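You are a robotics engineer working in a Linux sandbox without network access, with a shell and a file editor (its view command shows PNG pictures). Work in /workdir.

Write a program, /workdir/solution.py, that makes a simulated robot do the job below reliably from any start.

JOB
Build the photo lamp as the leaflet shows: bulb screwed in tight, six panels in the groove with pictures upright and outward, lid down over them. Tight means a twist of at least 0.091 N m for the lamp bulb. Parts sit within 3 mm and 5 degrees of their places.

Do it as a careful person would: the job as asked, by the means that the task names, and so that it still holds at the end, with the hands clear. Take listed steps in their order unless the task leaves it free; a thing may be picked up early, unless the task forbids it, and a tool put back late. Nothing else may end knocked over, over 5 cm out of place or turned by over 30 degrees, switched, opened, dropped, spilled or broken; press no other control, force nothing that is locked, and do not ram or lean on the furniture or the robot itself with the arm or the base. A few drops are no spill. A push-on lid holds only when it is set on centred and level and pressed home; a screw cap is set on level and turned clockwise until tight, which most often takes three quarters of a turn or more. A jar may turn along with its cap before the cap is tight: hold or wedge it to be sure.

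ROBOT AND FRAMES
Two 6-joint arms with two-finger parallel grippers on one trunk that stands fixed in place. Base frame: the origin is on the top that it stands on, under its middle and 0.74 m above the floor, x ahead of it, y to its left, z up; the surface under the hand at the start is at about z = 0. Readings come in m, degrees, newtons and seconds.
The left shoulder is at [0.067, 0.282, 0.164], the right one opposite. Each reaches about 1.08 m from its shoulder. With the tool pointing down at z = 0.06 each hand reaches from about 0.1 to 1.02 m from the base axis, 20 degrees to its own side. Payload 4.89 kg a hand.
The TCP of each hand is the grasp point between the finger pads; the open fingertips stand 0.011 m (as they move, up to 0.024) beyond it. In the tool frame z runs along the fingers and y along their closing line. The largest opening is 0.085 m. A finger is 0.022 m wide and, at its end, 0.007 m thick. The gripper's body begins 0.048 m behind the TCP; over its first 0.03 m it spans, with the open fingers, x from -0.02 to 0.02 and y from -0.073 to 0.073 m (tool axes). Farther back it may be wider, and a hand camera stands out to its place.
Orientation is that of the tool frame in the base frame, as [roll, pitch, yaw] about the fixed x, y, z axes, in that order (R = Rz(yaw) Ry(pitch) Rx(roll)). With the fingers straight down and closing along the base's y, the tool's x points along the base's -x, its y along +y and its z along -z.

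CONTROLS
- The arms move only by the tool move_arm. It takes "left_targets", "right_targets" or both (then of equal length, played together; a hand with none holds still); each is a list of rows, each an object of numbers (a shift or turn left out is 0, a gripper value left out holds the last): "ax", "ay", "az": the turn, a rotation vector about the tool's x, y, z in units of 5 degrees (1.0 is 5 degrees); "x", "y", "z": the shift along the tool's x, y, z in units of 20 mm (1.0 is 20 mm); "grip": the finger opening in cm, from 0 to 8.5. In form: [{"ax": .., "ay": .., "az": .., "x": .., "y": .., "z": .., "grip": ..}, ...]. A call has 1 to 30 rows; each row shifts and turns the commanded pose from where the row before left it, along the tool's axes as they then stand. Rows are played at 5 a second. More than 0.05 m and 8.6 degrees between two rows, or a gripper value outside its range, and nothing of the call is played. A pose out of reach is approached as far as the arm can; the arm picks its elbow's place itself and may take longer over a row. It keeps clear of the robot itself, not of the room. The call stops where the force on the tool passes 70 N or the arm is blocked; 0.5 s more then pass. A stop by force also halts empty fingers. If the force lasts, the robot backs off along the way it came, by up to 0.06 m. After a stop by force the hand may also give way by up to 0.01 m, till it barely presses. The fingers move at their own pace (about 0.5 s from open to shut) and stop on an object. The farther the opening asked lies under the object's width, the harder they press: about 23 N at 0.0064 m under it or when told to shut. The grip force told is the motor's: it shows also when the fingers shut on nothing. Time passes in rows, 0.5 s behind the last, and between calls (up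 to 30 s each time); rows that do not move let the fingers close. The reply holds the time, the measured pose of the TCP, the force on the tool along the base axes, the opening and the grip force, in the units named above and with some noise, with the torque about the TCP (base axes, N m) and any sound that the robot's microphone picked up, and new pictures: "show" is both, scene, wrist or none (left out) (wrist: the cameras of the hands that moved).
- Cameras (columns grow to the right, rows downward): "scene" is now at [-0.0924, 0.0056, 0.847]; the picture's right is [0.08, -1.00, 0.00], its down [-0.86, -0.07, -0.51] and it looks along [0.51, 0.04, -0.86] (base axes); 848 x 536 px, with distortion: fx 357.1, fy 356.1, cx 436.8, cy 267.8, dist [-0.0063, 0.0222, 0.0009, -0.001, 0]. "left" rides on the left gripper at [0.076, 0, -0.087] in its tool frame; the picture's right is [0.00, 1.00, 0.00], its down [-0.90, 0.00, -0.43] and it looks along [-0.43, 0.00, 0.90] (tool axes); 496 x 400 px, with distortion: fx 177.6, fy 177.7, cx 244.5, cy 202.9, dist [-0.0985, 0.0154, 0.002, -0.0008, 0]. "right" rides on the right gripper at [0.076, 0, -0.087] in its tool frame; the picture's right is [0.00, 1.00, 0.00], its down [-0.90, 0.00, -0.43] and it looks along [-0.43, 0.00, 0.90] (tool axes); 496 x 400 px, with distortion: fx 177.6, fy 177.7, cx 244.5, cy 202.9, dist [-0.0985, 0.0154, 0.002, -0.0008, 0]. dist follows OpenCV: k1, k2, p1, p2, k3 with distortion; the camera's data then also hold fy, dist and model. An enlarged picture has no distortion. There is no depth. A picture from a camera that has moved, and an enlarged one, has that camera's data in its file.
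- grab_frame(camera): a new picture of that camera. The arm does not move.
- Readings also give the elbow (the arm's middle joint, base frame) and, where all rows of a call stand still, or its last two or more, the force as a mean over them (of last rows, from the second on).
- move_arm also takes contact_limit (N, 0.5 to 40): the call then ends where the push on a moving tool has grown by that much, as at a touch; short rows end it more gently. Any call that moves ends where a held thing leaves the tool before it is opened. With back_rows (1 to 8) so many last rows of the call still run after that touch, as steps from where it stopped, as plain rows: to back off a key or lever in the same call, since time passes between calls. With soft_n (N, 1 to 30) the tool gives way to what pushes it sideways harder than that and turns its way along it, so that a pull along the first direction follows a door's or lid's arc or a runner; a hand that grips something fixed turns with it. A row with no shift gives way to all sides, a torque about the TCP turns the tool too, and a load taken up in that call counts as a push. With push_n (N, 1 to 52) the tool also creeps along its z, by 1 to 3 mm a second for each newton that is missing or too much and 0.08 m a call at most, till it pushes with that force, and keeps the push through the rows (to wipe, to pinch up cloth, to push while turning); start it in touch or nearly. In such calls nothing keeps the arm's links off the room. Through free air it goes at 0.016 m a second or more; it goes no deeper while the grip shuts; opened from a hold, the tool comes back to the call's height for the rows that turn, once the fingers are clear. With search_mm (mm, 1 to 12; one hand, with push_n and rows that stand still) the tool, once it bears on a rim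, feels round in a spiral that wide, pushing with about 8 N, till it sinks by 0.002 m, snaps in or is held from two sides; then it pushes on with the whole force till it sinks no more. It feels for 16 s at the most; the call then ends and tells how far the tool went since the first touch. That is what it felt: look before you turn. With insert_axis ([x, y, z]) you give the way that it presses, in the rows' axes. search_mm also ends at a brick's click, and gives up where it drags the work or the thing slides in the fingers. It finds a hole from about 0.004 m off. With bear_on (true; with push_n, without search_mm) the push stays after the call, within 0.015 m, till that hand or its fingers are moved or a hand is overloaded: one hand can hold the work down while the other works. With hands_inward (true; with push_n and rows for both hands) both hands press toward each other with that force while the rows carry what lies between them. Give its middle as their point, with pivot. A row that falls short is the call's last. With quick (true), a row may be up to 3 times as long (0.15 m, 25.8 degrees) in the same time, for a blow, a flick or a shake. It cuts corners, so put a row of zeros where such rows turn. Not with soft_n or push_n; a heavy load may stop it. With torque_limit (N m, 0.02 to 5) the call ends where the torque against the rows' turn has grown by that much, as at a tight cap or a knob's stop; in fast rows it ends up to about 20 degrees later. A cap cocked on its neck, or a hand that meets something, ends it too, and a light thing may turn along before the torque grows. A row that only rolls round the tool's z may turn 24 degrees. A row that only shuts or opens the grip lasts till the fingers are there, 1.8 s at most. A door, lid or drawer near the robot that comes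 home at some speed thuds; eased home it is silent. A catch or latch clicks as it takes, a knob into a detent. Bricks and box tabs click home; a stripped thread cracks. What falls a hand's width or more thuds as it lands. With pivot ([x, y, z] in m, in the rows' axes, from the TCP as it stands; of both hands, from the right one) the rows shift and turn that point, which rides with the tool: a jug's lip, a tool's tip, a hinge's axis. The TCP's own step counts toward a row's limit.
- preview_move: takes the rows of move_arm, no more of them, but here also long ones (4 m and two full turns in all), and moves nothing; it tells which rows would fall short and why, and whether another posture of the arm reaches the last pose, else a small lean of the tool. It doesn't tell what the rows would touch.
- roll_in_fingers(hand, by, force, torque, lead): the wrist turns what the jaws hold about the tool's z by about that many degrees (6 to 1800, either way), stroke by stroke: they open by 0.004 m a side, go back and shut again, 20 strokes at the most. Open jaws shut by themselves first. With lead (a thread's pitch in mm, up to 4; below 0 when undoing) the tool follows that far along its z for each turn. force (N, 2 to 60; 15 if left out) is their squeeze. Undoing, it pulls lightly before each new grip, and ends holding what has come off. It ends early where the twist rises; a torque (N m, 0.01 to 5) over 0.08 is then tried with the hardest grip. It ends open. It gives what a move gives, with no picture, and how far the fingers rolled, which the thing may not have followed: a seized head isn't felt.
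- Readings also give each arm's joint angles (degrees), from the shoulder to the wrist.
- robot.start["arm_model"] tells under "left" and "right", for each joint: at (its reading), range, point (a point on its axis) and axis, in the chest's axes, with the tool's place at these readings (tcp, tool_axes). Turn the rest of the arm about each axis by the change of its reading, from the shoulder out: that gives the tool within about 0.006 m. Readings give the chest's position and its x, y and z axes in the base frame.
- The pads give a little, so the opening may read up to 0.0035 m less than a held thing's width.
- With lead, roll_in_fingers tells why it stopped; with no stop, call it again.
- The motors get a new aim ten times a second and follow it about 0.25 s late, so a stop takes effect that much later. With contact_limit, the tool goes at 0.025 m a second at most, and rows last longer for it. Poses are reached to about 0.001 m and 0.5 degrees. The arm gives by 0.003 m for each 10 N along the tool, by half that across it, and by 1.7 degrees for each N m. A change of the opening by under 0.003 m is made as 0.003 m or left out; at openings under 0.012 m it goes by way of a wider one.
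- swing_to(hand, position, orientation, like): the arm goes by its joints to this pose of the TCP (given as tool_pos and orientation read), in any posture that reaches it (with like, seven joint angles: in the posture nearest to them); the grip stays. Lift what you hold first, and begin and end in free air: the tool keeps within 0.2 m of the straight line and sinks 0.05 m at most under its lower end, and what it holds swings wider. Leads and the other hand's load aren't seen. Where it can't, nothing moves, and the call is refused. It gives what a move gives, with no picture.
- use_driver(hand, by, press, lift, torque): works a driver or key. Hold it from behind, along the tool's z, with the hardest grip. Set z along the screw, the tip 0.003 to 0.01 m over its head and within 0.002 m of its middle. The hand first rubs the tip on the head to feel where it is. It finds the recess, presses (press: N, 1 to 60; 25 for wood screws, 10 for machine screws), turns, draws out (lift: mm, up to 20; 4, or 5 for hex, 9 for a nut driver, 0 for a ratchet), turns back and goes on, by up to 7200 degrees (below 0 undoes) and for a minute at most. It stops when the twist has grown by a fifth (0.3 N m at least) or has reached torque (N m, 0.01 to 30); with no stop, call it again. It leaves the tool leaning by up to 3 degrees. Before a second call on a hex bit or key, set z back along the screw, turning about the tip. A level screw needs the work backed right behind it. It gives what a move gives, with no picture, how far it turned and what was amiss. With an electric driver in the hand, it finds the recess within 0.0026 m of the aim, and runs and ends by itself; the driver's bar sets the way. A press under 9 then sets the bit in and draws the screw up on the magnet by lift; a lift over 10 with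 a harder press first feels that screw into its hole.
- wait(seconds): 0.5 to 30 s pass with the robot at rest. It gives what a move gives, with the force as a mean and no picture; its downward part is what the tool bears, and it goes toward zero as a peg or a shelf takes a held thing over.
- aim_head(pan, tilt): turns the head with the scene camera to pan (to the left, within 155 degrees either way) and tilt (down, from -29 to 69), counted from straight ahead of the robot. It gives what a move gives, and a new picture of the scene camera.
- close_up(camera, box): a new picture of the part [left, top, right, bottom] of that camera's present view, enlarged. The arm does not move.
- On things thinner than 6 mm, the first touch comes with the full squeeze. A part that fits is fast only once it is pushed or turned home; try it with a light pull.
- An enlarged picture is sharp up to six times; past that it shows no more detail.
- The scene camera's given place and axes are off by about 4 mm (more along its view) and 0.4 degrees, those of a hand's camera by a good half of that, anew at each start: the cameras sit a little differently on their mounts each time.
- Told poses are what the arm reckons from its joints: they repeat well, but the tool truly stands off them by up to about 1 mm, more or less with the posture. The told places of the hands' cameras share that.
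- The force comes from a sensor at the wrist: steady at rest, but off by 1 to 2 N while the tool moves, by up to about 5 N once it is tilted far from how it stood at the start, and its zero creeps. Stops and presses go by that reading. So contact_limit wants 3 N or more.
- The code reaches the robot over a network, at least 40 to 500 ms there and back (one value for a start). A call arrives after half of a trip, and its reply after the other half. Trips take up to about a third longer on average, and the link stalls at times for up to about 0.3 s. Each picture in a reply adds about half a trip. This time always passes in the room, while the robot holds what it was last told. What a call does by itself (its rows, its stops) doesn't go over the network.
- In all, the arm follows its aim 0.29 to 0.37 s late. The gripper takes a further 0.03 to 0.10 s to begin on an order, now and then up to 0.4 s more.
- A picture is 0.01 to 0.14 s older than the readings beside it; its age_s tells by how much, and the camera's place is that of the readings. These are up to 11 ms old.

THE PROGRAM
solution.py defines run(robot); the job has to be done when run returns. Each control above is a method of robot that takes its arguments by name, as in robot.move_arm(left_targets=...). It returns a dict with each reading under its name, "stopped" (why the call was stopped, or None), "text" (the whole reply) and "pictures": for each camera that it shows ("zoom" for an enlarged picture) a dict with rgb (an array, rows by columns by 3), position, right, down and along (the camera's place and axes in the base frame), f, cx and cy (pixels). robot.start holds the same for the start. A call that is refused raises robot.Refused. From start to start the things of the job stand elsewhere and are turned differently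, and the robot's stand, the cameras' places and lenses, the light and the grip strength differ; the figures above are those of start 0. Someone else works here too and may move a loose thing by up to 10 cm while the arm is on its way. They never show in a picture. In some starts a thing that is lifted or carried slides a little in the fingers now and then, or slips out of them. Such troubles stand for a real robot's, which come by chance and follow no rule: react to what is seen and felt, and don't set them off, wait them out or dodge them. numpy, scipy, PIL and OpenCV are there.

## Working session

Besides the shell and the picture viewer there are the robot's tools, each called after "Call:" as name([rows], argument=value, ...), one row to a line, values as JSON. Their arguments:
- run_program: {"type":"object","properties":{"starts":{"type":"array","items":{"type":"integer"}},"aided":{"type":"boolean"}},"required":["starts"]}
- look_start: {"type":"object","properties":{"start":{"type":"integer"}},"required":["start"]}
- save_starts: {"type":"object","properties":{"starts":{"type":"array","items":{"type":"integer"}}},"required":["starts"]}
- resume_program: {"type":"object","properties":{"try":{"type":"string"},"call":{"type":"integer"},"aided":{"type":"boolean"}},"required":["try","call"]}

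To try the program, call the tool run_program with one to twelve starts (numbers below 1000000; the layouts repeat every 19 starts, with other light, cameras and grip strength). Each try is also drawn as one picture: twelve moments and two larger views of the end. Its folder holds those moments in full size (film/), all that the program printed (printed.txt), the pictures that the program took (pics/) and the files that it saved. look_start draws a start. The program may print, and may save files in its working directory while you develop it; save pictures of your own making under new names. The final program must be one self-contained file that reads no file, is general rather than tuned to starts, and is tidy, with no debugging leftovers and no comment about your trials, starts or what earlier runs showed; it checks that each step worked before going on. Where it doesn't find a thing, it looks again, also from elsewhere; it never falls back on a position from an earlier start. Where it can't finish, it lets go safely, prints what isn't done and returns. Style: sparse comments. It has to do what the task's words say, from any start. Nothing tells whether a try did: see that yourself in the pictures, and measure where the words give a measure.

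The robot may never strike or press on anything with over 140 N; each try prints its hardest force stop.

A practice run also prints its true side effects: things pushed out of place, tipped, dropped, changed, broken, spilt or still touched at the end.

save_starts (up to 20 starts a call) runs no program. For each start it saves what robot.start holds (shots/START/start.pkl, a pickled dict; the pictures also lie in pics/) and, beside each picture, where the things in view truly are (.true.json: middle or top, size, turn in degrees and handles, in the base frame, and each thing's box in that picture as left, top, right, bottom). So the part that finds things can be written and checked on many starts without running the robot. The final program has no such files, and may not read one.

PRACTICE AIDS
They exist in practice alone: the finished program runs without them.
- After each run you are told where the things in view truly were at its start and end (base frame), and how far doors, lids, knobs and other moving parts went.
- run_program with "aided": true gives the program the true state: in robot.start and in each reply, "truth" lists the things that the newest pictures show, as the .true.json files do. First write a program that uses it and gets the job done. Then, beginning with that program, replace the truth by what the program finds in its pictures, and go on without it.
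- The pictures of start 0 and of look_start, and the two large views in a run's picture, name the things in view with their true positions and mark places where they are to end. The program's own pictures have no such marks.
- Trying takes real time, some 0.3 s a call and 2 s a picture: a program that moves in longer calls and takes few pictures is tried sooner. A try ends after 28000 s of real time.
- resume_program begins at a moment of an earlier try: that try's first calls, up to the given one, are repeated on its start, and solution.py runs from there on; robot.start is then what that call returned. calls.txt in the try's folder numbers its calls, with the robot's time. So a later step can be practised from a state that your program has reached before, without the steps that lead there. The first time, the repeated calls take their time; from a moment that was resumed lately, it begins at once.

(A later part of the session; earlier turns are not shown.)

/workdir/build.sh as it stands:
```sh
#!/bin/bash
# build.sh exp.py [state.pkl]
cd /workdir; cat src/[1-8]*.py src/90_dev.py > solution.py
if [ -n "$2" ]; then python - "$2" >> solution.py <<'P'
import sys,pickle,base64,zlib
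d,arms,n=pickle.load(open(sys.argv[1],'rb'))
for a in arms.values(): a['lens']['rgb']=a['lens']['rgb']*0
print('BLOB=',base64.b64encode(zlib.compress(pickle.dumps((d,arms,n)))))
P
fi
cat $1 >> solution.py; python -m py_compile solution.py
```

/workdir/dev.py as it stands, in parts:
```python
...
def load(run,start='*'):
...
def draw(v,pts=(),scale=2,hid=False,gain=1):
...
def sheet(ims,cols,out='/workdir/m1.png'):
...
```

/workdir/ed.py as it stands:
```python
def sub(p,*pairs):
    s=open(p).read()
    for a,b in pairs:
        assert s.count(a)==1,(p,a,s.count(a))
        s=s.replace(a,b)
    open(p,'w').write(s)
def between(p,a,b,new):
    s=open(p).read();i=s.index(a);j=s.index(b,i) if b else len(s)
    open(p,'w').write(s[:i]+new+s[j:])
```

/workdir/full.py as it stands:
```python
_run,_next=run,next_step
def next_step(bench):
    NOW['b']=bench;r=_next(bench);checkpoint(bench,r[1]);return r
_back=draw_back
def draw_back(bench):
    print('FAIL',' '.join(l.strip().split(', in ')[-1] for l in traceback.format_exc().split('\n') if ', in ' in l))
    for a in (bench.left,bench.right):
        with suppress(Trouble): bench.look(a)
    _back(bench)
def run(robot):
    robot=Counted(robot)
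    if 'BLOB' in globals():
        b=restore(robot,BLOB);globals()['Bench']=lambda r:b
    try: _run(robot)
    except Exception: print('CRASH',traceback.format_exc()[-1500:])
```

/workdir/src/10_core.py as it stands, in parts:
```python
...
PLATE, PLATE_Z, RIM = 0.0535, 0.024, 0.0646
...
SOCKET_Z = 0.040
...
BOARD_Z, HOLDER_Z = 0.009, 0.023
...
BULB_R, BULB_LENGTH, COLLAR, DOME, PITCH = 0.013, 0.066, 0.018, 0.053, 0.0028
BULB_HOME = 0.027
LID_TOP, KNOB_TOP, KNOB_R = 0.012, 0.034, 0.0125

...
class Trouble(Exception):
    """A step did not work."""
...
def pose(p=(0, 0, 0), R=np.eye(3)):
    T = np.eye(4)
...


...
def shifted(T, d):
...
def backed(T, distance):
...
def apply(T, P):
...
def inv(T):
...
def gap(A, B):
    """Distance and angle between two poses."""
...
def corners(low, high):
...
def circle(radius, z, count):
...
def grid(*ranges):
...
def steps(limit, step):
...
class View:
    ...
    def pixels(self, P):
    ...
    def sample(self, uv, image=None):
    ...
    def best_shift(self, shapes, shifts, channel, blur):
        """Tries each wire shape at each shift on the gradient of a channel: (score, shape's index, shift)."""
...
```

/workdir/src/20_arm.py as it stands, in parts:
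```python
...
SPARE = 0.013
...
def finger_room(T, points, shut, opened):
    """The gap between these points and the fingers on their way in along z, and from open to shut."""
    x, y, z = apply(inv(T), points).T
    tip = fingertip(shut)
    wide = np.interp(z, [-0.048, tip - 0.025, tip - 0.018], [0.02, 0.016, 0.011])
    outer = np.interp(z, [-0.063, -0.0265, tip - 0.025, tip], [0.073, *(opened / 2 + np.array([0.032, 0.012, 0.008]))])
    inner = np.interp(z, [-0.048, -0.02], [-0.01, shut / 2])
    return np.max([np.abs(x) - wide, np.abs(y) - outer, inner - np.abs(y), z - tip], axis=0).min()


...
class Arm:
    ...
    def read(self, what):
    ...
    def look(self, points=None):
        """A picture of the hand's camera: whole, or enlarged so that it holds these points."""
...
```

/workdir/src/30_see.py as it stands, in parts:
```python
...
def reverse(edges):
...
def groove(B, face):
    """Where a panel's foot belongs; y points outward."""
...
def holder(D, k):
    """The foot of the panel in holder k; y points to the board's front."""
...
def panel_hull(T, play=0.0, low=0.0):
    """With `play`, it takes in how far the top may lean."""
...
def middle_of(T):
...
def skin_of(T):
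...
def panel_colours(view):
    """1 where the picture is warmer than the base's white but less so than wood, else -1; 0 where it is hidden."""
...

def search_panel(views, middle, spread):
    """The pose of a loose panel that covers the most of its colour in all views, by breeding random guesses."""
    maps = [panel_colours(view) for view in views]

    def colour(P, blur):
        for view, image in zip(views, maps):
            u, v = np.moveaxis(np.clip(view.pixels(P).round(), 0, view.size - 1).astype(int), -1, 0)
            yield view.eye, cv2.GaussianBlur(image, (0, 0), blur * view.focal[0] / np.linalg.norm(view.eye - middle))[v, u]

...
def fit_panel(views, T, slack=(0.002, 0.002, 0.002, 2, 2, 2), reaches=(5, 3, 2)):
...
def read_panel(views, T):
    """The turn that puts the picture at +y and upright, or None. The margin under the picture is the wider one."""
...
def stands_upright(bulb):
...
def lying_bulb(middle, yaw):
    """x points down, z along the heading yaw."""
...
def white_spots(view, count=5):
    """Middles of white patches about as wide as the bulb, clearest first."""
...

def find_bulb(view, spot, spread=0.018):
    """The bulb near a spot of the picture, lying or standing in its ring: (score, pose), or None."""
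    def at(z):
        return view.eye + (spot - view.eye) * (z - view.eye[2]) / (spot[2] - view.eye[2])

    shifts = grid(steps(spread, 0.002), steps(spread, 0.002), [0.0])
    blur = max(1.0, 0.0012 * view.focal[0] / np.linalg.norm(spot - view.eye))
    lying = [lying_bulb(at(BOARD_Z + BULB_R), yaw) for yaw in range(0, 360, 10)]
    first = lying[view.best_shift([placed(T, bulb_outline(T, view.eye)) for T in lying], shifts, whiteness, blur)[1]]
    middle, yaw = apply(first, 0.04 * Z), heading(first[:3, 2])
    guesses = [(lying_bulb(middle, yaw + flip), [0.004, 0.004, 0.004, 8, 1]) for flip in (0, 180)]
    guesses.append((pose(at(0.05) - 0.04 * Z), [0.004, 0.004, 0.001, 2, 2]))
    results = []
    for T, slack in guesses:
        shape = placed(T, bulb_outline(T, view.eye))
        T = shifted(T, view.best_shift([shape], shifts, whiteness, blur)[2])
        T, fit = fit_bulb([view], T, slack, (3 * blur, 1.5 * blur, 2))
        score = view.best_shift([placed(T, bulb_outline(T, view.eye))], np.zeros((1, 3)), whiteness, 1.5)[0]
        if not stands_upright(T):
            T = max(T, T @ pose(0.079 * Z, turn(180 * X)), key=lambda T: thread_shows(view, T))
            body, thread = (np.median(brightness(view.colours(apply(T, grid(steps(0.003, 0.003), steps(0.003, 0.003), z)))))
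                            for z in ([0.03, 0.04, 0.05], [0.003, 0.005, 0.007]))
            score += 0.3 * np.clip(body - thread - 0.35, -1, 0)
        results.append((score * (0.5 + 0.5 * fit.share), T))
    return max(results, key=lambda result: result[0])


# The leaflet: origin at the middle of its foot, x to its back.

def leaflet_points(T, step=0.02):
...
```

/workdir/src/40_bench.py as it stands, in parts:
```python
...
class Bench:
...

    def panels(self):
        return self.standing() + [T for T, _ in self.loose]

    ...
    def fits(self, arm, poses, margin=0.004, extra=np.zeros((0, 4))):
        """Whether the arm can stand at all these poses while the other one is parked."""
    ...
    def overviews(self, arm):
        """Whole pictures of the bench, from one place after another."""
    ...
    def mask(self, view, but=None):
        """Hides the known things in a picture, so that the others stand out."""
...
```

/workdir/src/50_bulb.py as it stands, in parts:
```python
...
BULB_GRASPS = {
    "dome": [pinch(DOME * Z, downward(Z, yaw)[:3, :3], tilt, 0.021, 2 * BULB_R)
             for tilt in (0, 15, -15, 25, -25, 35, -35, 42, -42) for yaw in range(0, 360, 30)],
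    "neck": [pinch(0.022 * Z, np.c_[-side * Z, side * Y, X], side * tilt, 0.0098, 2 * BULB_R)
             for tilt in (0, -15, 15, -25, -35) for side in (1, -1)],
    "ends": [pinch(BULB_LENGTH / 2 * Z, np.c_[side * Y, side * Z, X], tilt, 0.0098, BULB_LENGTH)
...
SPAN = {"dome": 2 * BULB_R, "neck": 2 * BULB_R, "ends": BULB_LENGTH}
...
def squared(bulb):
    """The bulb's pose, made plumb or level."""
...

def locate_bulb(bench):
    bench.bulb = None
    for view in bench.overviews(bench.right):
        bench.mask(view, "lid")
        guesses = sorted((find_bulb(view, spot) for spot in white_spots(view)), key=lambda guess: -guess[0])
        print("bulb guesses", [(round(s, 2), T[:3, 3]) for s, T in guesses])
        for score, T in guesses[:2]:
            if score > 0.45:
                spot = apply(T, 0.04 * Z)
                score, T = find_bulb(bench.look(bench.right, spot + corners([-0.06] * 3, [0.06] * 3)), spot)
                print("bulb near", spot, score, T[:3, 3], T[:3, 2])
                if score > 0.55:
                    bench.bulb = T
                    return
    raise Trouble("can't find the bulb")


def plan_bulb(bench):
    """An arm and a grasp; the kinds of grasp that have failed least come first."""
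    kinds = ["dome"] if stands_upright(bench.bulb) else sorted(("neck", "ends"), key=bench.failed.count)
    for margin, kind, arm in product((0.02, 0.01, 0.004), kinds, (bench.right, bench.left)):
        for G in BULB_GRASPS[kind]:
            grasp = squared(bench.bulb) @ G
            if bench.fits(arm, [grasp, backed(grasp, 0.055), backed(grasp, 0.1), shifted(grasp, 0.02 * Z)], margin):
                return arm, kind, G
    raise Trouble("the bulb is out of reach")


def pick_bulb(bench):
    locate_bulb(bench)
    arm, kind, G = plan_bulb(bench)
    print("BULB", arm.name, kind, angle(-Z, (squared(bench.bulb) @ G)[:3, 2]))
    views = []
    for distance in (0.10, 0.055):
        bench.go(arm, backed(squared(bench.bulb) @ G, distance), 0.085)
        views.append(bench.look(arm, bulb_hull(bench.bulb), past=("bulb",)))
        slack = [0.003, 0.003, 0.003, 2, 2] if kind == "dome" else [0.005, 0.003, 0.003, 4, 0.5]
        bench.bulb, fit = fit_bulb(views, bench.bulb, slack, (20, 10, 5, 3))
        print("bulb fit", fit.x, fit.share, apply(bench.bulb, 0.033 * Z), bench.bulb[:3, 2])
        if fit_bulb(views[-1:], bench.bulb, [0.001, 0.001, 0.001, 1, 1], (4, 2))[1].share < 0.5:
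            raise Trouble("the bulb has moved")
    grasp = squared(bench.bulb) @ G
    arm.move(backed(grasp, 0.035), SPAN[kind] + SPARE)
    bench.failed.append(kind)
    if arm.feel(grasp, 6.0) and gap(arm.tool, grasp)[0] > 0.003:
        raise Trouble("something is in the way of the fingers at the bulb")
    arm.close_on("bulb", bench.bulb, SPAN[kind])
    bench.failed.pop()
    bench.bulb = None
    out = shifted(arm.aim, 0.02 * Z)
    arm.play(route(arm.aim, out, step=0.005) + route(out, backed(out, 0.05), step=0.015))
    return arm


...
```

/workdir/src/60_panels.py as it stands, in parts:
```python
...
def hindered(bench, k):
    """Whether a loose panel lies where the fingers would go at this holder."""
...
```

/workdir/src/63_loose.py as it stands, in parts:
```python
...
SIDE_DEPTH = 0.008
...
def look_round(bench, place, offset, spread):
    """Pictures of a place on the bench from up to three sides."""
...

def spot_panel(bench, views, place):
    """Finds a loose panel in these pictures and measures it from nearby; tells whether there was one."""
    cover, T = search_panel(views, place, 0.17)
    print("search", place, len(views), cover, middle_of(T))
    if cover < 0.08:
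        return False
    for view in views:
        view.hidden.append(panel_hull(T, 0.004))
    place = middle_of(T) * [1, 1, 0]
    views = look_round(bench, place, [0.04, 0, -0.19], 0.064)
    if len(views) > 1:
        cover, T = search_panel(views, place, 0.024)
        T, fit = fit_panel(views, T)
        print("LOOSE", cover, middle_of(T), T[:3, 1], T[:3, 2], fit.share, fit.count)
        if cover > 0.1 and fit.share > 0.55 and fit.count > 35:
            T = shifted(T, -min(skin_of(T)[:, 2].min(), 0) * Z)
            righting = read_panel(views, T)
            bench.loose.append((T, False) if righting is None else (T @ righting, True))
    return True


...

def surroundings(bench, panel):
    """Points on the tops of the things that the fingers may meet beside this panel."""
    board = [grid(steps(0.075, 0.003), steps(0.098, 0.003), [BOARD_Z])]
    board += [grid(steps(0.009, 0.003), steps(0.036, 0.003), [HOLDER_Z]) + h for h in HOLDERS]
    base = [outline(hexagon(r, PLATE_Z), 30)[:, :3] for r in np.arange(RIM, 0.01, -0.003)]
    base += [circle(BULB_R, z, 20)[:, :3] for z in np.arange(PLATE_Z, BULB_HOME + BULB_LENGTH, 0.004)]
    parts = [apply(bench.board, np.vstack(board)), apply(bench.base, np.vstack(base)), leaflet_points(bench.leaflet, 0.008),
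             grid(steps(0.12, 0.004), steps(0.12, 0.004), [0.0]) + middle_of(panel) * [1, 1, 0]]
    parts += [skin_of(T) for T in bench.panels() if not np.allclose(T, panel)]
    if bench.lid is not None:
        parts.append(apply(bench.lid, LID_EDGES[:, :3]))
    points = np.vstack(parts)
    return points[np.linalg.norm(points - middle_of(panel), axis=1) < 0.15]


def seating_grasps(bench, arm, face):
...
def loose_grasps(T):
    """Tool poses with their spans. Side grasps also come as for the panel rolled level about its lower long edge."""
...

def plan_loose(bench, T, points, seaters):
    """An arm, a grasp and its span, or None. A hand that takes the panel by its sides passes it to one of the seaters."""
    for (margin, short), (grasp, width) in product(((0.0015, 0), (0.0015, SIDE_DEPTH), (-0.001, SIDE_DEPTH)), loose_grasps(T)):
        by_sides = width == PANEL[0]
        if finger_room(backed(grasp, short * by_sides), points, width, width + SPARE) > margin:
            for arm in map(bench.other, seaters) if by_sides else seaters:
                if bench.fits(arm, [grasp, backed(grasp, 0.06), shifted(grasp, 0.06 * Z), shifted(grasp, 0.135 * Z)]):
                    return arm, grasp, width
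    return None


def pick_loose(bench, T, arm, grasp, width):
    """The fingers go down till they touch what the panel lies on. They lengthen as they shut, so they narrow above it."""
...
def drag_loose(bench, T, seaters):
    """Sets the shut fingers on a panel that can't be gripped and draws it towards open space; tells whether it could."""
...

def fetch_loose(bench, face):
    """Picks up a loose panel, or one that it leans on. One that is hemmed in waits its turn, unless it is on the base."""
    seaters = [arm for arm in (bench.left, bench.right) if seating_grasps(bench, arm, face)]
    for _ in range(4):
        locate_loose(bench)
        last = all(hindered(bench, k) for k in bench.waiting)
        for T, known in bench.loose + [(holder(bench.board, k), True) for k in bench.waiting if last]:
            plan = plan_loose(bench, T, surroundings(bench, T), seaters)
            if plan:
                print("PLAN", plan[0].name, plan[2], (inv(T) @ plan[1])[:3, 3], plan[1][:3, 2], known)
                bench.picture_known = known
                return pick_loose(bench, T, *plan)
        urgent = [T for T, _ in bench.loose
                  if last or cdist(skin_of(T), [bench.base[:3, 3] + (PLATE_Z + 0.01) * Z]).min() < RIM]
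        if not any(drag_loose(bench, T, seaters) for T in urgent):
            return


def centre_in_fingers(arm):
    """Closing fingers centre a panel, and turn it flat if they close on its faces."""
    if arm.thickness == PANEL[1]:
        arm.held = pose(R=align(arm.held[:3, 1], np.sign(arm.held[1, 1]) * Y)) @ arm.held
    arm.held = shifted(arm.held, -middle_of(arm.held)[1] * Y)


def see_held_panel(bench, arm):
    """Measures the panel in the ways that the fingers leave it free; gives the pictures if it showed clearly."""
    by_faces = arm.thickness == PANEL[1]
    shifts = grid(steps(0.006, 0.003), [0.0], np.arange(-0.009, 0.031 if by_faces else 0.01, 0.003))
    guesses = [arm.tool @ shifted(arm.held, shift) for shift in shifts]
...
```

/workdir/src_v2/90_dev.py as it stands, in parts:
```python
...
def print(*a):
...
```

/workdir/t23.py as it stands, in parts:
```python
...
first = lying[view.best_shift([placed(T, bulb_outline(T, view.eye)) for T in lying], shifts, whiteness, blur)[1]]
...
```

```bash
cd /workdir; cat > t30.py <<'E'
from dev import *
import re
from multiprocessing import Pool
def shows(views,T):
    values=np.concatenate([v.sample(v.pixels(skin_of(T)),panel_colours(v)[...,None]) for v in views])
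    return values.sum()/max(np.abs(values).sum(),1), np.abs(values).mean()
def job(d):
    run,start=int(d.split('/')[-1][:3]),d.split('start')[-1]
    L=open(d+'/out.txt').read().split('\n'); last=[];out=[];V=None;n=0
    for l in L:
        m=re.match(r'  look (\d+)',l)
        if m: last.append(int(m[1]))
        if l.startswith('search'): last=[]
        if l.startswith('LOOSE') and n<4:
            n+=1
            V=V or load(run,start)
            views=[V[i] for i in last[-3:]];st=views[0].state
            for v in views: v.hidden.append(leaflet_points(st['leaflet']))
            mid=np.array(l.split('[')[1].split(']')[0].split(),float)
            vac=[('g%d'%f,groove(st['base'],f)) for f in range(6) if f not in st['filled']]+[('h%d'%k,holder(st['board'],k)) for k in range(6) if k not in st['waiting']]
            for name,G in vac:
                if np.linalg.norm(G[:2,3]-mid[:2])<.06:
                    T,fit=fit_panel(views,G,reaches=(8,4,2))
                    out.append('%d %s v%d %s share %.2f n %d col %.2f %.2f | cem %s'%(run,start,last[-3:][0],name,fit.share,fit.count,*shows(views,T),l.split()[-2][:4]))
    return out
with Pool(4) as p:
    R=sum(p.map(job,sorted(glob.glob('/workdir/runs/029*')+glob.glob('/workdir/runs/03[012]*'))),[])
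print(len(R))
for r in R:
    if float(r.split('share ')[1][:4])>.45: print(r)
E
python t30.py
```

```text
64
29 42 v47 g2 share 0.56 n 90 col 0.72 0.83 | cem 0.75
29 48 v74 h0 share 0.61 n 108 col 0.77 0.93 | cem 0.77
30 44 v30 h5 share 0.49 n 95 col 0.60 0.90 | cem 0.68
30 53 v29 h5 share 0.78 n 149 col 0.85 0.98 | cem 0.76
30 53 v47 g1 share 0.72 n 112 col 0.89 0.86 | cem 0.72
30 55 v34 g2 share 0.50 n 78 col 0.62 0.84 | cem 0.79
30 56 v42 g0 share 0.73 n 108 col 0.94 0.85 | cem 0.73
30 56 v42 g1 share 0.55 n 75 col -0.67 0.77 | cem 0.73
31 44 v54 h3 share 0.51 n 98 col 0.36 0.92 | cem 0.61
31 53 v37 g1 share 0.77 n 122 col 0.92 0.90 | cem 0.77
31 53 v59 h0 share 0.58 n 112 col 0.71 0.96 | cem 0.68
31 55 v40 g2 share 0.52 n 77 col 0.76 0.79 | cem 0.67
31 59 v30 h5 share 0.52 n 100 col 0.62 0.86 | cem 0.71
32 61 v37 g2 share 0.82 n 127 col 0.82 0.88 | cem 0.81
32 63 v46 g3 share 0.71 n 85 col 0.96 0.75 | cem 0.49
32 63 v55 g3 share 0.75 n 80 col 0.99 0.74 | cem 0.30
32 63 v61 g3 share 0.61 n 63 col 0.99 0.72 | cem 0.39
32 63 v67 g3 share 0.61 n 65 col 1.00 0.72 | cem 0.27
```

```bash
cd /workdir; grep -n "look\|Trouble\|FALLEN\|CHECKP\|bulb" runs/032_start62/out.txt | cut -c1-170 | sed -n 1,200p | grep -n -B3 -A12 "does not enter\|not in its socket" | head -70; ls runs/032_start62 | tr '\n' ' '
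```

```text
50-303:  look 32 right
51-314:  look 33 right
52-325:  look 34 right
53:330:Trouble with the bulb: the bulb is not in its socket
54-331:FAIL run fit_the_bulb screw_tight
55-332:  look 35 left
56-333:  look 36 right
57-336:CHECKPOINT 336 the bulb
58-338:  look 37 right
59-339:bulb guesses [(0.29, array([ 0.2991, -0.2561,  0.0225])), (0.2, array([ 0.2026, -0.2117,  0.01  ])), (0.17, array([ 0.3916, -0.3055,  0.01  ])), (0.15, array([ 0.3815
60-341:  look 38 right
61-342:bulb guesses [(0.36, array([0.0533, 0.333 , 0.0234])), (0.15, array([0.232 , 0.053 , 0.0099])), (0.1, array([ 0.3884, -0.2295,  0.0099]))]
62-344:  look 39 right
63-345:bulb guesses [(0.42, array([ 0.1164, -0.157 ,  0.0103])), (0.42, array([ 0.0169, -0.0948,  0.0226])), (0.42, array([ 0.117 , -0.1578,  0.0103])), (0.31, array([ 0.199
64-347:  look 40 right
65-348:bulb guesses [(0.38, array([ 0.3033, -0.2062,  0.0101])), (0.22, array([ 0.2025, -0.2557,  0.0302])), (0.11, array([0.2968, 0.0392, 0.0236])), (0.07, array([ 0.2883, 
calls.txt film film.png out.txt pics printed.txt solution.py state0.pkl state31.pkl state336.pkl state360.pkl state384.pkl state409.pkl state434.pkl state461.pkl state484.pkl state50.pkl state511.pkl state536.pkl state561.pkl views.pkl 
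```

```bash
cd /workdir; cat > t31.py <<'E'
from dev import *
V=load(32,62)
st=V[37].state;B=st['base']
ims=[draw(V[i],scale=1) for i in (32,34)]
for i in (37,38):
    v=V[i];u=v.pixels(B[:3,3]).astype(int);im=draw(v,scale=4);ims.append(im[max(u[1]*4-200,0):u[1]*4+200,max(u[0]*4-248,0):u[0]*4+248])
sheet(ims,4)
E
python t31.py
```

```text
(no output)
```

View /workdir/m1.png

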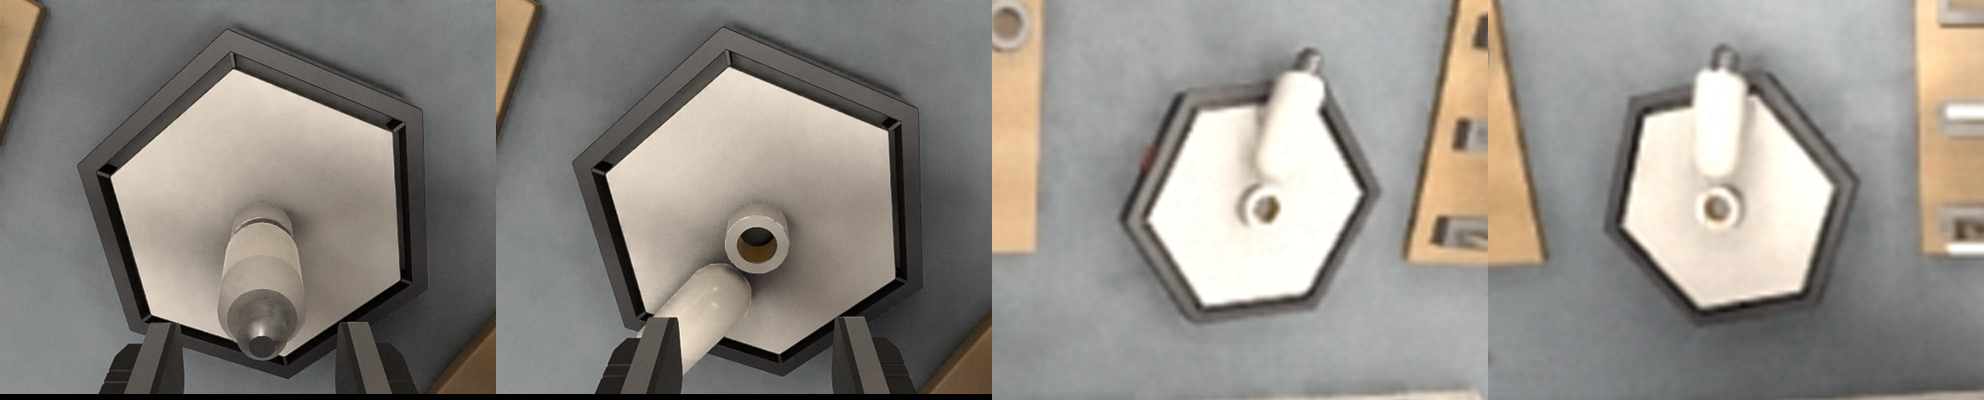

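```bash
cd /workdir; cp -r src src_v3; cat > e1.py <<'E'
from ed import *
sub('src/10_core.py',("BULB_HOME = 0.027\n","BULB_HOME, RING_Z = 0.027, 0.021\n"))
sub('src/20_arm.py',("z - tip], axis=0).min()","z - tip], axis=0).min(initial=1.0)"))
sub('src/30_see.py',
("def find_bulb(view, spot, spread=0.018):","def find_bulb(view, spot, spread=0.018, floor=BOARD_Z):"),
("lying_bulb(at(BOARD_Z + BULB_R), yaw)","lying_bulb(at(floor + BULB_R), yaw)"),
("pose(at(0.05) - 0.04 * Z)","pose(at(floor + 0.041) - 0.04 * Z)"),
('''# The leaflet: origin''','''def find_ring(view, spot):
    """Points on top of the bulb's ring, if that is near this spot."""
    edges = np.vstack([reverse(circle(0.012, RING_Z, 24)), circle(0.0074, RING_Z, 16)])
    shifts = grid(steps(0.05, 0.001), steps(0.05, 0.001), [0.0]) + spot * [1, 1, 0]
    score, _, shift = view.best_shift([edges], shifts, woodiness, 1.5)
    print("ring", score, shift)
    return edges[:, :3] + shift if score > 0.45 else np.zeros((0, 3))


# The leaflet: origin'''),
('''def search_panel(views''','''def panel_shows(views, T):
    """How much of what the pictures show at a panel's place has its colour, from -1 to 1."""
    values = np.concatenate([view.sample(view.pixels(skin_of(T)), panel_colours(view)[..., None]) for view in views])
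    return values.sum() / max(np.abs(values).sum(), 1)


def search_panel(views'''))
sub('src/40_bench.py',('''    def panels(self):''','''    def vacancies(self):
        return ([holder(self.board, k) for k in range(6) if k not in self.waiting]
                + [groove(self.base, face) for face in range(6) if face not in self.filled])

    def panels(self):'''))
between('src/50_bulb.py','def locate_bulb','def pick_bulb','''def locate_bulb(bench):
    """Looks on the bench, then on the base. Gives the bulb's pose, and points on its ring if that is near."""
    for view in bench.overviews(bench.right):
        bench.mask(view, "lid")
        guesses = sorted((find_bulb(view, spot) for spot in white_spots(view)), key=lambda guess: -guess[0])
        print("bulb guesses", [(round(s, 2), T[:3, 3]) for s, T in guesses])
        spots = [(apply(T, 0.04 * Z), 0.018, BOARD_Z) for score, T in guesses[:2] if score > 0.45]
        for spot, spread, floor in spots + [(bench.base[:3, 3] + (PLATE_Z + BULB_R) * Z, 0.06, PLATE_Z)]:
            view = bench.look(bench.right, spot + (0.042 + spread) * corners([-1] * 3, [1] * 3))
            score, T = find_bulb(view, spot, spread, floor)
            print("bulb near", spot, score, T[:3, 3], T[:3, 2])
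            if score > 0.55:
                return T, find_ring(view, spot)
    raise Trouble("can't find the bulb")


def plan_bulb(bench, ring):
    """An arm and a grasp, if possible one that misses the ring; the kinds of grasp that have failed least come first."""
    kinds = ["dome"] if stands_upright(bench.bulb) else ["neck", "ends"]
    options = product((0.001, -1.0), (0.02, 0.01, 0.004), kinds, (bench.right, bench.left))
    for ring_margin, margin, kind, arm in sorted(options, key=lambda option: bench.failed.count(option[2])):
        for G in BULB_GRASPS[kind]:
            grasp = squared(bench.bulb) @ G
            if (finger_room(grasp, ring, SPAN[kind], SPAN[kind] + SPARE) > ring_margin
                    and bench.fits(arm, [grasp, backed(grasp, 0.055), backed(grasp, 0.1), shifted(grasp, 0.02 * Z)], margin)):
                return arm, kind, G
    raise Trouble("the bulb is out of reach")


''')
sub('src/50_bulb.py',('''    locate_bulb(bench)
    arm, kind, G = plan_bulb(bench)
''','''    bench.bulb = None
    bench.bulb, ring = locate_bulb(bench)
    arm, kind, G = plan_bulb(bench, ring)
'''))
between('src/63_loose.py','def spot_panel','def surroundings','''def measure_loose(bench, place):
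    """Measures a loose panel from nearby; it may have dropped into a groove or a holder."""
    views = look_round(bench, place, [0.04, 0, -0.19], 0.064)
    if len(views) < 2:
        return
    cover, T = search_panel(views, place, 0.024)
    results = [fit_panel(views, T)] if cover > 0.1 else []
    results += [fit_panel(views, T, reaches=(8, 4, 2)) for T in bench.vacancies()
                if gap(T, pose(place))[0] < 0.06 and panel_shows(views, T) > 0.7]
    for T, fit in results: print("LOOSE", cover, middle_of(T), T[:3, 1], T[:3, 2], fit.share, fit.count)
    results = [(T, fit) for T, fit in results if fit.share > 0.55 and fit.count > 35]
    if results:
        T = max(results, key=lambda result: result[1].share)[0]
        T = shifted(T, -min(skin_of(T)[:, 2].min(), 0) * Z)
        righting = read_panel(views, T)
        bench.loose.append((T, False) if righting is None else (T @ righting, True))


def locate_loose(bench):
    """Looks for the panels that are in no holder and no groove: where things went wrong, then all over the bench."""
    places = [middle_of(T) for T, _ in bench.loose] + [bench.mishap, bench.board[:3, 3], bench.base[:3, 3]]
    places += sorted(grid([0.2, 0.42], steps(0.5, 0.25), [0.0]), key=lambda place: np.linalg.norm(place - bench.mishap))
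    bench.loose = []
    for place in np.array(places) * [1, 1, 0]:
        views = look_round(bench, place, [0, 0, -0.3], 0.2)
        for _ in range(3 if len(views) > 1 else 0):
            cover, T = search_panel(views, place, 0.17)
            print("search", place, len(views), cover, middle_of(T))
            if cover < 0.08:
                break
            for view in views:
                view.hidden.append(panel_hull(T, 0.004))
            measure_loose(bench, middle_of(T) * [1, 1, 0])
            if len(bench.panels()) == 6:
                return


''')
sub('src/63_loose.py',("def plan_loose(bench, T, points, seaters):","def plan_loose(bench, T, points, seaters, margin=0.0015):"),
("    for (margin, short), (grasp, width) in product(((0.0015, 0), (0.0015, SIDE_DEPTH), (-0.001, SIDE_DEPTH)), loose_grasps(T)):","    for short, (grasp, width) in product((0, SIDE_DEPTH), loose_grasps(T)):"))
between('src/63_loose.py','def fetch_loose','def centre_in_fingers','''def fetch_loose(bench, face):
    """Picks up a loose panel, or one that it leans on. One that is hemmed in waits its turn, unless it is on the base;
    then it is drawn free or, failing that, gripped with no room to spare."""
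    def take(panels, margin):
        for T, known in panels:
            plan = plan_loose(bench, T, surroundings(bench, T), seaters, margin)
            if plan:
                print("PLAN", plan[0].name, plan[2], (inv(T) @ plan[1])[:3, 3], plan[1][:3, 2], known, margin)
                bench.picture_known = known
                pick_loose(bench, T, *plan)
                return True
        return False

    seaters = [arm for arm in (bench.left, bench.right) if seating_grasps(bench, arm, face)]
    for may_drag in (True, True, True, False):
        locate_loose(bench)
        last = all(hindered(bench, k) for k in bench.waiting)
        leaned_on = [(holder(bench.board, k), True) for k in bench.waiting if last]
        if take(bench.loose + leaned_on, 0.0015):
            return
        urgent = [(T, known) for T, known in bench.loose
                  if last or cdist(skin_of(T), [bench.base[:3, 3] + (PLATE_Z + 0.01) * Z]).min() < RIM]
        if not (may_drag and any(drag_loose(bench, T, seaters) for T, _ in urgent)):
            break
    if not take(urgent + leaned_on, -0.001) and not bench.waiting:
        raise Trouble("can't get at the loose panel" if bench.loose else "can't find the missing panel")


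''')
E
python e1.py && ./build.sh drop.py runs/032_start62/state336.pkl && echo ok
```

```text
ok
```

```bash
cd /workdir; python - <<'E'
from ed import *
sub('src/50_bulb.py',('''    """An arm and a grasp, if possible one that misses the ring; the kinds of grasp that have failed least come first."""
''','''    """An arm and a grasp, if possible clear of ring and socket; the kinds of grasp that have failed least come first."""
    rims = np.vstack([ring, apply(bench.base, circle(0.012, SOCKET_Z, 24)[:, :3])])
'''),("for ring_margin, margin","for rim_margin, margin"),("finger_room(grasp, ring, SPAN[kind], SPAN[kind] + SPARE) > ring_margin","finger_room(grasp, rims, SPAN[kind], SPAN[kind] + SPARE) > rim_margin"))
sub('src/20_arm.py',("z - tip], axis=0).min(initial=1.0)","z - tip], axis=0).min()"))
E
cat > stop_bulb.py <<'E'
exec(open('/dev/null').read()) if 0 else None
E
cat full.py > stop_bulb.py; cat >> stop_bulb.py <<'E'
_n2=next_step
def next_step(bench):
    r=_n2(bench)
    if bench.tight: raise SystemError('bulb done')
    return r
E
./build.sh stop_bulb.py runs/032_start62/state336.pkl && echo ok
```

```text
ok
```

Call:
resume_program(try="runs/032_start62", call=336)

```text
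start 62: the program ran to its end; ended at 846 s after 109 calls; force stops 0; side effects: none; picture: runs/033_start62/film.png
truly, at the start (base frame, m): photo lamp base middle [0.284, -0.032, 0.02], turned -21.0 degrees; photo panel middle [0.187, 0.225, 0.054], turned -90.0 degrees; photo panel middle [0.24, 0.225, 0.054], turned -90.0 degrees; photo panel middle [0.297, 0.225, 0.054], turned -90.0 degrees; photo panel middle [0.187, 0.125, 0.054], turned -90.0 degrees; photo panel middle [0.24, 0.125, 0.054], turned -90.0 degrees; photo panel middle [0.297, 0.125, 0.054], turned -90.0 degrees; photo lamp lid middle [0.283, -0.308, 0.026], turned -21.0 degrees; lamp bulb middle [0.222, -0.172, 0.022], turned -7.0 degrees; photo lamp leaflet middle [0.508, -0.052, 0.133], turned -87.0 degrees; folded cleaning cloth middle [0.89, 0.36, 0.13], turned 180.0 degrees; lid board middle [0.24, -0.27, 0.012], turned -90.0 degrees
truly, at the end (base frame, m): photo lamp base middle [0.283, -0.029, 0.02], turned -22.0 degrees; photo panel middle [0.187, 0.225, 0.054], turned -90.0 degrees; photo panel middle [0.24, 0.225, 0.054], turned -90.0 degrees; photo panel middle [0.297, 0.225, 0.054], turned -90.0 degrees; photo panel middle [0.187, 0.125, 0.054], turned -90.0 degrees; photo panel middle [0.24, 0.125, 0.054], turned -90.0 degrees; photo panel middle [0.297, 0.125, 0.054], turned -90.0 degrees; photo lamp lid middle [0.283, -0.308, 0.026], turned -21.0 degrees; lamp bulb middle [0.283, -0.029, 0.06], turned -106.0 degrees; photo lamp leaflet middle [0.508, -0.052, 0.133], turned -87.0 degrees; panel board middle [0.24, 0.175, 0.012], turned -90.0 degrees; lid board middle [0.24, -0.27, 0.012], turned -90.0 degrees
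```

```bash
cd /workdir; grep "bulb near\|ring\|BULB\|Trouble\|turned" runs/033_start62/out.txt | cut -c1-140 | head; grep "CHECKP\|FALLEN\|Trouble" runs/032_start66/out.txt | cut -c1-120| head -20; ./build.sh full.py runs/032_start63/state261.pkl
```

```text
bulb near [ 0.2851 -0.0318  0.037 ] 0.6902805448286915 [ 0.2049 -0.0182  0.0349] [ 0.9709 -0.2396  0.0029]
ring 0.4074667662622293 [ 0.2871 -0.0248  0.    ]
BULB right ends 0.0
Trouble with the bulb: something is in the way of the fingers at the bulb
bulb near [ 0.2851 -0.0318  0.037 ] 0.6191969884687255 [ 0.2023 -0.0184  0.0346] [ 0.9746 -0.2237  0.0058]
ring 0.5334938067543138 [ 0.2871 -0.0248  0.    ]
BULB right neck 0.0
turned 479.8096463033657 None
turned 719.3529075904846 None
turned 959.2860435303874 None
CHECKPOINT 0 finding the parts
FALLEN plan {'panel': (1, 3)}
CHECKPOINT 31 the bulb
CHECKPOINT 129 panel 1 of 6
CHECKPOINT 150 panel 2 of 6
FALLEN ('panel', 1) [0.2749 0.0113 0.1962]
Trouble with panel 2 of 6: the panel slipped out of the fingers
CHECKPOINT 167 panel 2 of 6
Trouble with panel 2 of 6: something is in the way of the fingers at the panel
CHECKPOINT 196 panel 2 of 6
Trouble with panel 2 of 6: something is in the way of the fingers at the panel
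CHECKPOINT 224 panel 2 of 6
CHECKPOINT 263 panel 3 of 6
CHECKPOINT 302 panel 4 of 6
Trouble with panel 4 of 6: the fingers missed the panel
CHECKPOINT 337 panel 4 of 6
Trouble with panel 4 of 6: the fingers missed the panel
CHECKPOINT 370 panel 4 of 6
FALLEN ('panel', 3) [0.3107 0.152  0.196 ]
Trouble with panel 4 of 6: the panel slipped out of the fingers
```

Call:
resume_program(try="runs/032_start63", call=261)

```text
start 63: the program ran to its end; ended at 972 s after 200 calls; force stops 0; side effects: none; picture: runs/034_start63/film.png
truly, at the start (base frame, m): photo lamp base middle [0.29, -0.003, 0.02], turned -88.0 degrees; photo panel middle [0.242, 0.25, 0.054], turned -88.0 degrees; photo panel middle [0.295, 0.251, 0.054], turned -88.0 degrees; photo panel middle [0.352, 0.253, 0.054], turned -88.0 degrees; photo panel middle [0.246, 0.15, 0.054], turned -88.0 degrees; photo panel middle [0.298, 0.151, 0.054], turned -88.0 degrees; photo panel middle [0.356, 0.153, 0.054], turned -88.0 degrees; photo lamp lid middle [0.243, -0.31, 0.024], turned -123.0 degrees; lamp bulb middle [0.284, -0.19, 0.022], turned -113.0 degrees; photo lamp leaflet middle [0.578, -0.023, 0.133], turned -96.0 degrees; folded cleaning cloth middle [0.94, 0.41, 0.13], turned 180.0 degrees; lid board middle [0.314, -0.233, 0.012], turned -96.0 degrees; panel board middle [0.297, 0.201, 0.012], turned -88.0 degrees
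truly, at the end (base frame, m): photo lamp base middle [0.289, -0.002, 0.02], turned -87.0 degrees; photo panel middle [0.345, 0.0, 0.057], turned 92.0 degrees; photo panel middle [0.314, 0.048, 0.057], turned 152.0 degrees; photo panel middle [0.259, 0.045, 0.057], turned -148.0 degrees; photo panel middle [0.319, -0.049, 0.057], turned 32.0 degrees; photo panel middle [0.263, -0.052, 0.057], turned -28.0 degrees; photo panel middle [0.233, -0.005, 0.057], turned -88.0 degrees; photo lamp lid middle [0.289, -0.003, 0.111], turned -147.0 degrees
```

```bash
cd /workdir; ./build.sh drop.py
```

```text
(no output)
```

Call:
run_program(starts=[66,62,67,68,69,70,71,72])

```text
start 66: the program ran to its end; ended at 1364 s after 670 calls; force stops 0; side effects: none; picture: runs/035_start66/film.png
truly, at the start (base frame, m): photo lamp base middle [0.269, -0.092, 0.02], turned 41.0 degrees; photo panel middle [0.227, 0.183, 0.054], turned -87.0 degrees; photo panel middle [0.28, 0.186, 0.054], turned -87.0 degrees; photo panel middle [0.337, 0.189, 0.054], turned -87.0 degrees; photo panel middle [0.233, 0.083, 0.054], turned -87.0 degrees; photo panel middle [0.286, 0.086, 0.054], turned -87.0 degrees; photo panel middle [0.343, 0.09, 0.054], turned -87.0 degrees; photo lamp lid middle [0.243, -0.397, 0.026], turned 151.0 degrees; lamp bulb middle [0.328, -0.255, 0.022], turned -88.0 degrees; photo lamp leaflet middle [0.56, -0.178, 0.133], turned -86.0 degrees; folded cleaning cloth middle [0.94, 0.31, 0.13], turned 180.0 degrees; lid board middle [0.286, -0.334, 0.012], turned -89.0 degrees
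truly, at the end (base frame, m): photo lamp base middle [0.269, -0.09, 0.02], turned 43.0 degrees; photo panel middle [0.231, -0.049, 0.057], turned -137.0 degrees; photo panel middle [0.285, -0.036, 0.057], turned 163.0 degrees; photo panel middle [0.323, -0.077, 0.057], turned 103.0 degrees; photo panel middle [0.308, -0.13, 0.057], turned 43.0 degrees; photo panel middle [0.215, -0.104, 0.057], turned -77.0 degrees; photo panel middle [0.253, -0.144, 0.057], turned -17.0 degrees; photo lamp lid middle [0.269, -0.09, 0.111], turned 163.0 degrees; photo lamp leaflet middle [0.56, -0.178, 0.133], turned -86.0 degrees

start 62: the program ran to its end; ended at 5439 s after 2702 calls; force stops 0; side effects: none; picture: runs/035_start62/film.png
truly, at the start (base frame, m): photo lamp base middle [0.284, -0.032, 0.02], turned -21.0 degrees; photo panel middle [0.187, 0.225, 0.054], turned -90.0 degrees; photo panel middle [0.24, 0.225, 0.054], turned -90.0 degrees; photo panel middle [0.297, 0.225, 0.054], turned -90.0 degrees; photo panel middle [0.187, 0.125, 0.054], turned -90.0 degrees; photo panel middle [0.24, 0.125, 0.054], turned -90.0 degrees; photo panel middle [0.297, 0.125, 0.054], turned -90.0 degrees; photo lamp lid middle [0.283, -0.308, 0.026], turned -21.0 degrees; lamp bulb middle [0.222, -0.172, 0.022], turned -7.0 degrees; photo lamp leaflet middle [0.508, -0.052, 0.133], turned -87.0 degrees; folded cleaning cloth middle [0.89, 0.36, 0.13], turned 180.0 degrees; lid board middle [0.24, -0.27, 0.012], turned -90.0 degrees
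truly, at the end (base frame, m): photo lamp base middle [0.283, -0.033, 0.02], turned -21.0 degrees; photo panel middle [0.303, 0.021, 0.057], turned 159.0 degrees; photo panel middle [0.246, 0.012, 0.057], turned -141.0 degrees; photo panel middle [0.316, -0.075, 0.057], turned 39.0 degrees; photo panel middle [0.34, -0.024, 0.057], turned 99.0 degrees; photo panel middle [0.285, -0.009, 0.054], turned -123.0 degrees; photo panel middle [0.228, -0.042, 0.057], turned -81.0 degrees; photo lamp lid middle [0.283, -0.308, 0.026], turned -21.0 degrees; lamp bulb middle [0.283, -0.033, 0.06], turned 80.0 degrees; photo lamp leaflet middle [0.508, -0.052, 0.133], turned -87.0 degrees

start 67: the program ran to its end; ended at 1199 s after 616 calls; force stops 0; side effects: none; picture: runs/035_start67/film.png
truly, at the start (base frame, m): photo lamp base middle [0.253, -0.086, 0.02], turned 94.0 degrees; photo panel middle [0.192, 0.168, 0.054], turned -94.0 degrees; photo panel middle [0.245, 0.165, 0.054], turned -94.0 degrees; photo panel middle [0.302, 0.161, 0.054], turned -94.0 degrees; photo panel middle [0.185, 0.068, 0.054], turned -94.0 degrees; photo panel middle [0.238, 0.065, 0.054], turned -94.0 degrees; photo panel middle [0.295, 0.061, 0.054], turned -94.0 degrees; photo lamp lid middle [0.254, -0.414, 0.026], turned 17.0 degrees; lamp bulb middle [0.26, -0.219, 0.022], turned -38.0 degrees; photo lamp leaflet middle [0.506, 0.011, 0.133], turned -89.0 degrees; panel board middle [0.241, 0.115, 0.012], turned -94.0 degrees; folded cleaning cloth middle [0.89, 0.31, 0.13], turned 180.0 degrees
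truly, at the end (base frame, m): photo lamp base middle [0.25, -0.083, 0.02], turned 94.0 degrees; photo panel middle [0.194, -0.087, 0.057], turned -86.0 degrees; photo panel middle [0.226, -0.134, 0.057], turned -26.0 degrees; photo panel middle [0.281, -0.13, 0.057], turned 34.0 degrees; photo panel middle [0.219, -0.036, 0.057], turned -146.0 degrees; photo panel middle [0.276, -0.033, 0.057], turned 154.0 degrees; photo panel middle [0.306, -0.079, 0.057], turned 94.0 degrees; photo lamp lid middle [0.25, -0.083, 0.111], turned 34.0 degrees; lamp bulb middle [0.25, -0.083, 0.06], turned 111.0 degrees

start 68: the program ran to its end; ended at 1018 s after 560 calls; force stops 0; side effects: none; picture: runs/035_start68/film.png
truly, at the start (base frame, m): photo lamp base middle [0.325, -0.096, 0.02], turned 172.0 degrees; photo panel middle [0.238, 0.16, 0.054], turned -86.0 degrees; photo panel middle [0.291, 0.164, 0.054], turned -86.0 degrees; photo panel middle [0.348, 0.168, 0.054], turned -86.0 degrees; photo panel middle [0.246, 0.06, 0.054], turned -86.0 degrees; photo panel middle [0.299, 0.064, 0.054], turned -86.0 degrees; photo panel middle [0.356, 0.068, 0.054], turned -86.0 degrees; photo lamp lid middle [0.254, -0.403, 0.026], turned -97.0 degrees; lamp bulb middle [0.332, -0.225, 0.022], turned -108.0 degrees; photo lamp leaflet middle [0.579, -0.135, 0.133], turned -101.0 degrees; panel board middle [0.295, 0.114, 0.012], turned -86.0 degrees; lid board middle [0.281, -0.311, 0.012], turned -91.0 degrees
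truly, at the end (base frame, m): photo lamp base middle [0.324, -0.096, 0.02], turned 172.0 degrees; photo panel middle [0.317, -0.151, 0.057], turned -8.0 degrees; photo panel middle [0.368, -0.131, 0.057], turned 52.0 degrees; photo panel middle [0.376, -0.075, 0.057], turned 112.0 degrees; photo panel middle [0.272, -0.117, 0.057], turned -68.0 degrees; photo panel middle [0.28, -0.062, 0.057], turned -128.0 degrees; photo panel middle [0.331, -0.04, 0.057], turned 172.0 degrees; photo lamp lid middle [0.325, -0.095, 0.111], turned -8.0 degrees; lamp bulb middle [0.324, -0.096, 0.06], turned 129.0 degrees; photo lamp leaflet middle [0.579, -0.135, 0.133], turned -101.0 degrees

start 69: the program ran to its end; ended at 1937 s after 1037 calls; force stops 0; side effects: none; picture: runs/035_start69/film.png
truly, at the start (base frame, m): photo lamp base middle [0.318, -0.009, 0.02], turned -17.0 degrees; photo panel middle [0.24, 0.277, 0.054], turned -94.0 degrees; photo panel middle [0.293, 0.273, 0.054], turned -94.0 degrees; photo panel middle [0.35, 0.269, 0.054], turned -94.0 degrees; photo panel middle [0.233, 0.177, 0.054], turned -94.0 degrees; photo panel middle [0.286, 0.173, 0.054], turned -94.0 degrees; photo panel middle [0.343, 0.169, 0.054], turned -94.0 degrees; photo lamp lid middle [0.345, -0.327, 0.024], turned 83.0 degrees; lamp bulb middle [0.297, -0.212, 0.022], turned -64.0 degrees; photo lamp leaflet middle [0.551, -0.058, 0.133], turned -91.0 degrees; folded cleaning cloth middle [0.94, 0.41, 0.13], turned 180.0 degrees; lid board middle [0.29, -0.22, 0.012], turned -90.0 degrees
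truly, at the end (base frame, m): photo lamp base middle [0.323, -0.013, 0.02], turned -16.0 degrees; photo panel middle [0.29, -0.168, 0.002], turned -160.0 degrees; photo panel middle [0.376, 0.001, 0.057], turned 104.0 degrees; photo panel middle [0.284, 0.026, 0.057], turned -135.0 degrees; photo panel middle [0.337, 0.039, 0.057], turned 164.0 degrees; photo panel middle [0.268, -0.028, 0.057], turned -75.0 degrees; photo panel middle [0.364, -0.054, 0.057], turned 44.0 degrees; photo lamp lid middle [0.311, -0.327, 0.023], turned 100.0 degrees; lamp bulb middle [0.323, -0.013, 0.06], turned 122.0 degrees; photo lamp leaflet middle [0.551, -0.058, 0.133], turned -91.0 degrees

start 70: the program ran to its end; ended at 1116 s after 644 calls; force stops 0; side effects: none; picture: runs/035_start70/film.png
truly, at the start (base frame, m): photo lamp base middle [0.326, -0.046, 0.02], turned 3.0 degrees; photo panel middle [0.219, 0.213, 0.054], turned -86.0 degrees; photo panel middle [0.272, 0.216, 0.054], turned -86.0 degrees; photo panel middle [0.329, 0.22, 0.054], turned -86.0 degrees; photo panel middle [0.225, 0.113, 0.054], turned -86.0 degrees; photo panel middle [0.278, 0.117, 0.054], turned -86.0 degrees; photo panel middle [0.335, 0.12, 0.054], turned -86.0 degrees; photo lamp lid middle [0.305, -0.343, 0.026], turned -162.0 degrees; lamp bulb middle [0.276, -0.243, 0.022], turned -65.0 degrees; photo lamp leaflet middle [0.583, 0.005, 0.133], turned -88.0 degrees; lid board middle [0.28, -0.278, 0.012], turned -77.0 degrees; folded cleaning cloth middle [0.94, 0.36, 0.13], turned 180.0 degrees
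truly, at the end (base frame, m): photo lamp base middle [0.323, -0.044, 0.02], turned 1.0 degrees; photo panel middle [0.323, 0.013, 0.057], turned -179.0 degrees; photo panel middle [0.371, -0.014, 0.057], turned 121.0 degrees; photo panel middle [0.372, -0.071, 0.057], turned 61.0 degrees; photo panel middle [0.324, -0.1, 0.057], turned 1.0 degrees; photo panel middle [0.274, -0.016, 0.057], turned -119.0 degrees; photo panel middle [0.274, -0.072, 0.057], turned -59.0 degrees; photo lamp lid middle [0.323, -0.043, 0.111], turned -119.0 degrees

start 71: the program ran to its end; ended at 1957 s after 943 calls; force stops 0; side effects: none; picture: runs/035_start71/film.png
truly, at the start (base frame, m): photo lamp base middle [0.254, -0.124, 0.02], turned 167.0 degrees; photo panel middle [0.174, 0.128, 0.054], turned -91.0 degrees; photo panel middle [0.227, 0.127, 0.054], turned -91.0 degrees; photo panel middle [0.284, 0.127, 0.054], turned -91.0 degrees; photo panel middle [0.173, 0.028, 0.054], turned -91.0 degrees; photo panel middle [0.226, 0.027, 0.054], turned -91.0 degrees; photo panel middle [0.283, 0.027, 0.054], turned -91.0 degrees; photo lamp lid middle [0.246, -0.471, 0.026], turned -22.0 degrees; lamp bulb middle [0.271, -0.266, 0.022], turned 129.0 degrees; photo lamp leaflet middle [0.521, -0.166, 0.133], turned -97.0 degrees; lid board middle [0.222, -0.367, 0.012], turned -80.0 degrees; folded cleaning cloth middle [0.89, 0.26, 0.13], turned 180.0 degrees; panel board middle [0.226, 0.077, 0.012], turned -91.0 degrees
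truly, at the end (base frame, m): photo lamp base middle [0.254, -0.126, 0.02], turned 167.0 degrees; photo panel middle [0.267, -0.072, 0.057], turned 167.0 degrees; photo panel middle [0.2, -0.142, 0.057], turned -73.0 degrees; photo panel middle [0.213, -0.087, 0.057], turned -133.0 degrees; photo panel middle [0.241, -0.181, 0.057], turned -13.0 degrees; photo panel middle [0.294, -0.165, 0.057], turned 47.0 degrees; photo panel middle [0.307, -0.109, 0.057], turned 107.0 degrees; photo lamp lid middle [0.254, -0.126, 0.111], turned -14.0 degrees; lamp bulb middle [0.254, -0.126, 0.06], turned 95.0 degrees; photo lamp leaflet middle [0.521, -0.166, 0.133], turned -97.0 degrees

start 72: the program ran to its end; ended at 879 s after 494 calls; force stops 0; side effects: none; picture: runs/035_start72/film.png
truly, at the start (base frame, m): photo lamp base middle [0.274, -0.098, 0.02], turned -81.0 degrees; photo panel middle [0.233, 0.167, 0.054], turned -81.0 degrees; photo panel middle [0.285, 0.176, 0.054], turned -81.0 degrees; photo panel middle [0.342, 0.185, 0.054], turned -81.0 degrees; photo panel middle [0.249, 0.068, 0.054], turned -81.0 degrees; photo panel middle [0.301, 0.077, 0.054], turned -81.0 degrees; photo panel middle [0.358, 0.086, 0.054], turned -81.0 degrees; photo lamp lid middle [0.308, -0.405, 0.026], turned 175.0 degrees; lamp bulb middle [0.309, -0.262, 0.022], turned -117.0 degrees; photo lamp leaflet middle [0.576, -0.033, 0.133], turned -77.0 degrees; panel board middle [0.293, 0.126, 0.012], turned -81.0 degrees; lid board middle [0.283, -0.336, 0.012], turned -91.0 degrees
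truly, at the end (base frame, m): photo lamp base middle [0.275, -0.098, 0.02], turned -83.0 degrees; photo panel middle [0.33, -0.09, 0.057], turned 97.0 degrees; photo panel middle [0.296, -0.046, 0.057], turned 157.0 degrees; photo panel middle [0.24, -0.054, 0.057], turned -143.0 degrees; photo panel middle [0.309, -0.142, 0.057], turned 37.0 degrees; photo panel middle [0.253, -0.15, 0.057], turned -23.0 degrees; photo panel middle [0.219, -0.105, 0.057], turned -83.0 degrees; photo lamp lid middle [0.274, -0.098, 0.111], turned -142.0 degrees; lamp bulb middle [0.275, -0.098, 0.06], turned 108.0 degrees; photo lamp leaflet middle [0.576, -0.033, 0.133], turned -77.0 degrees
```

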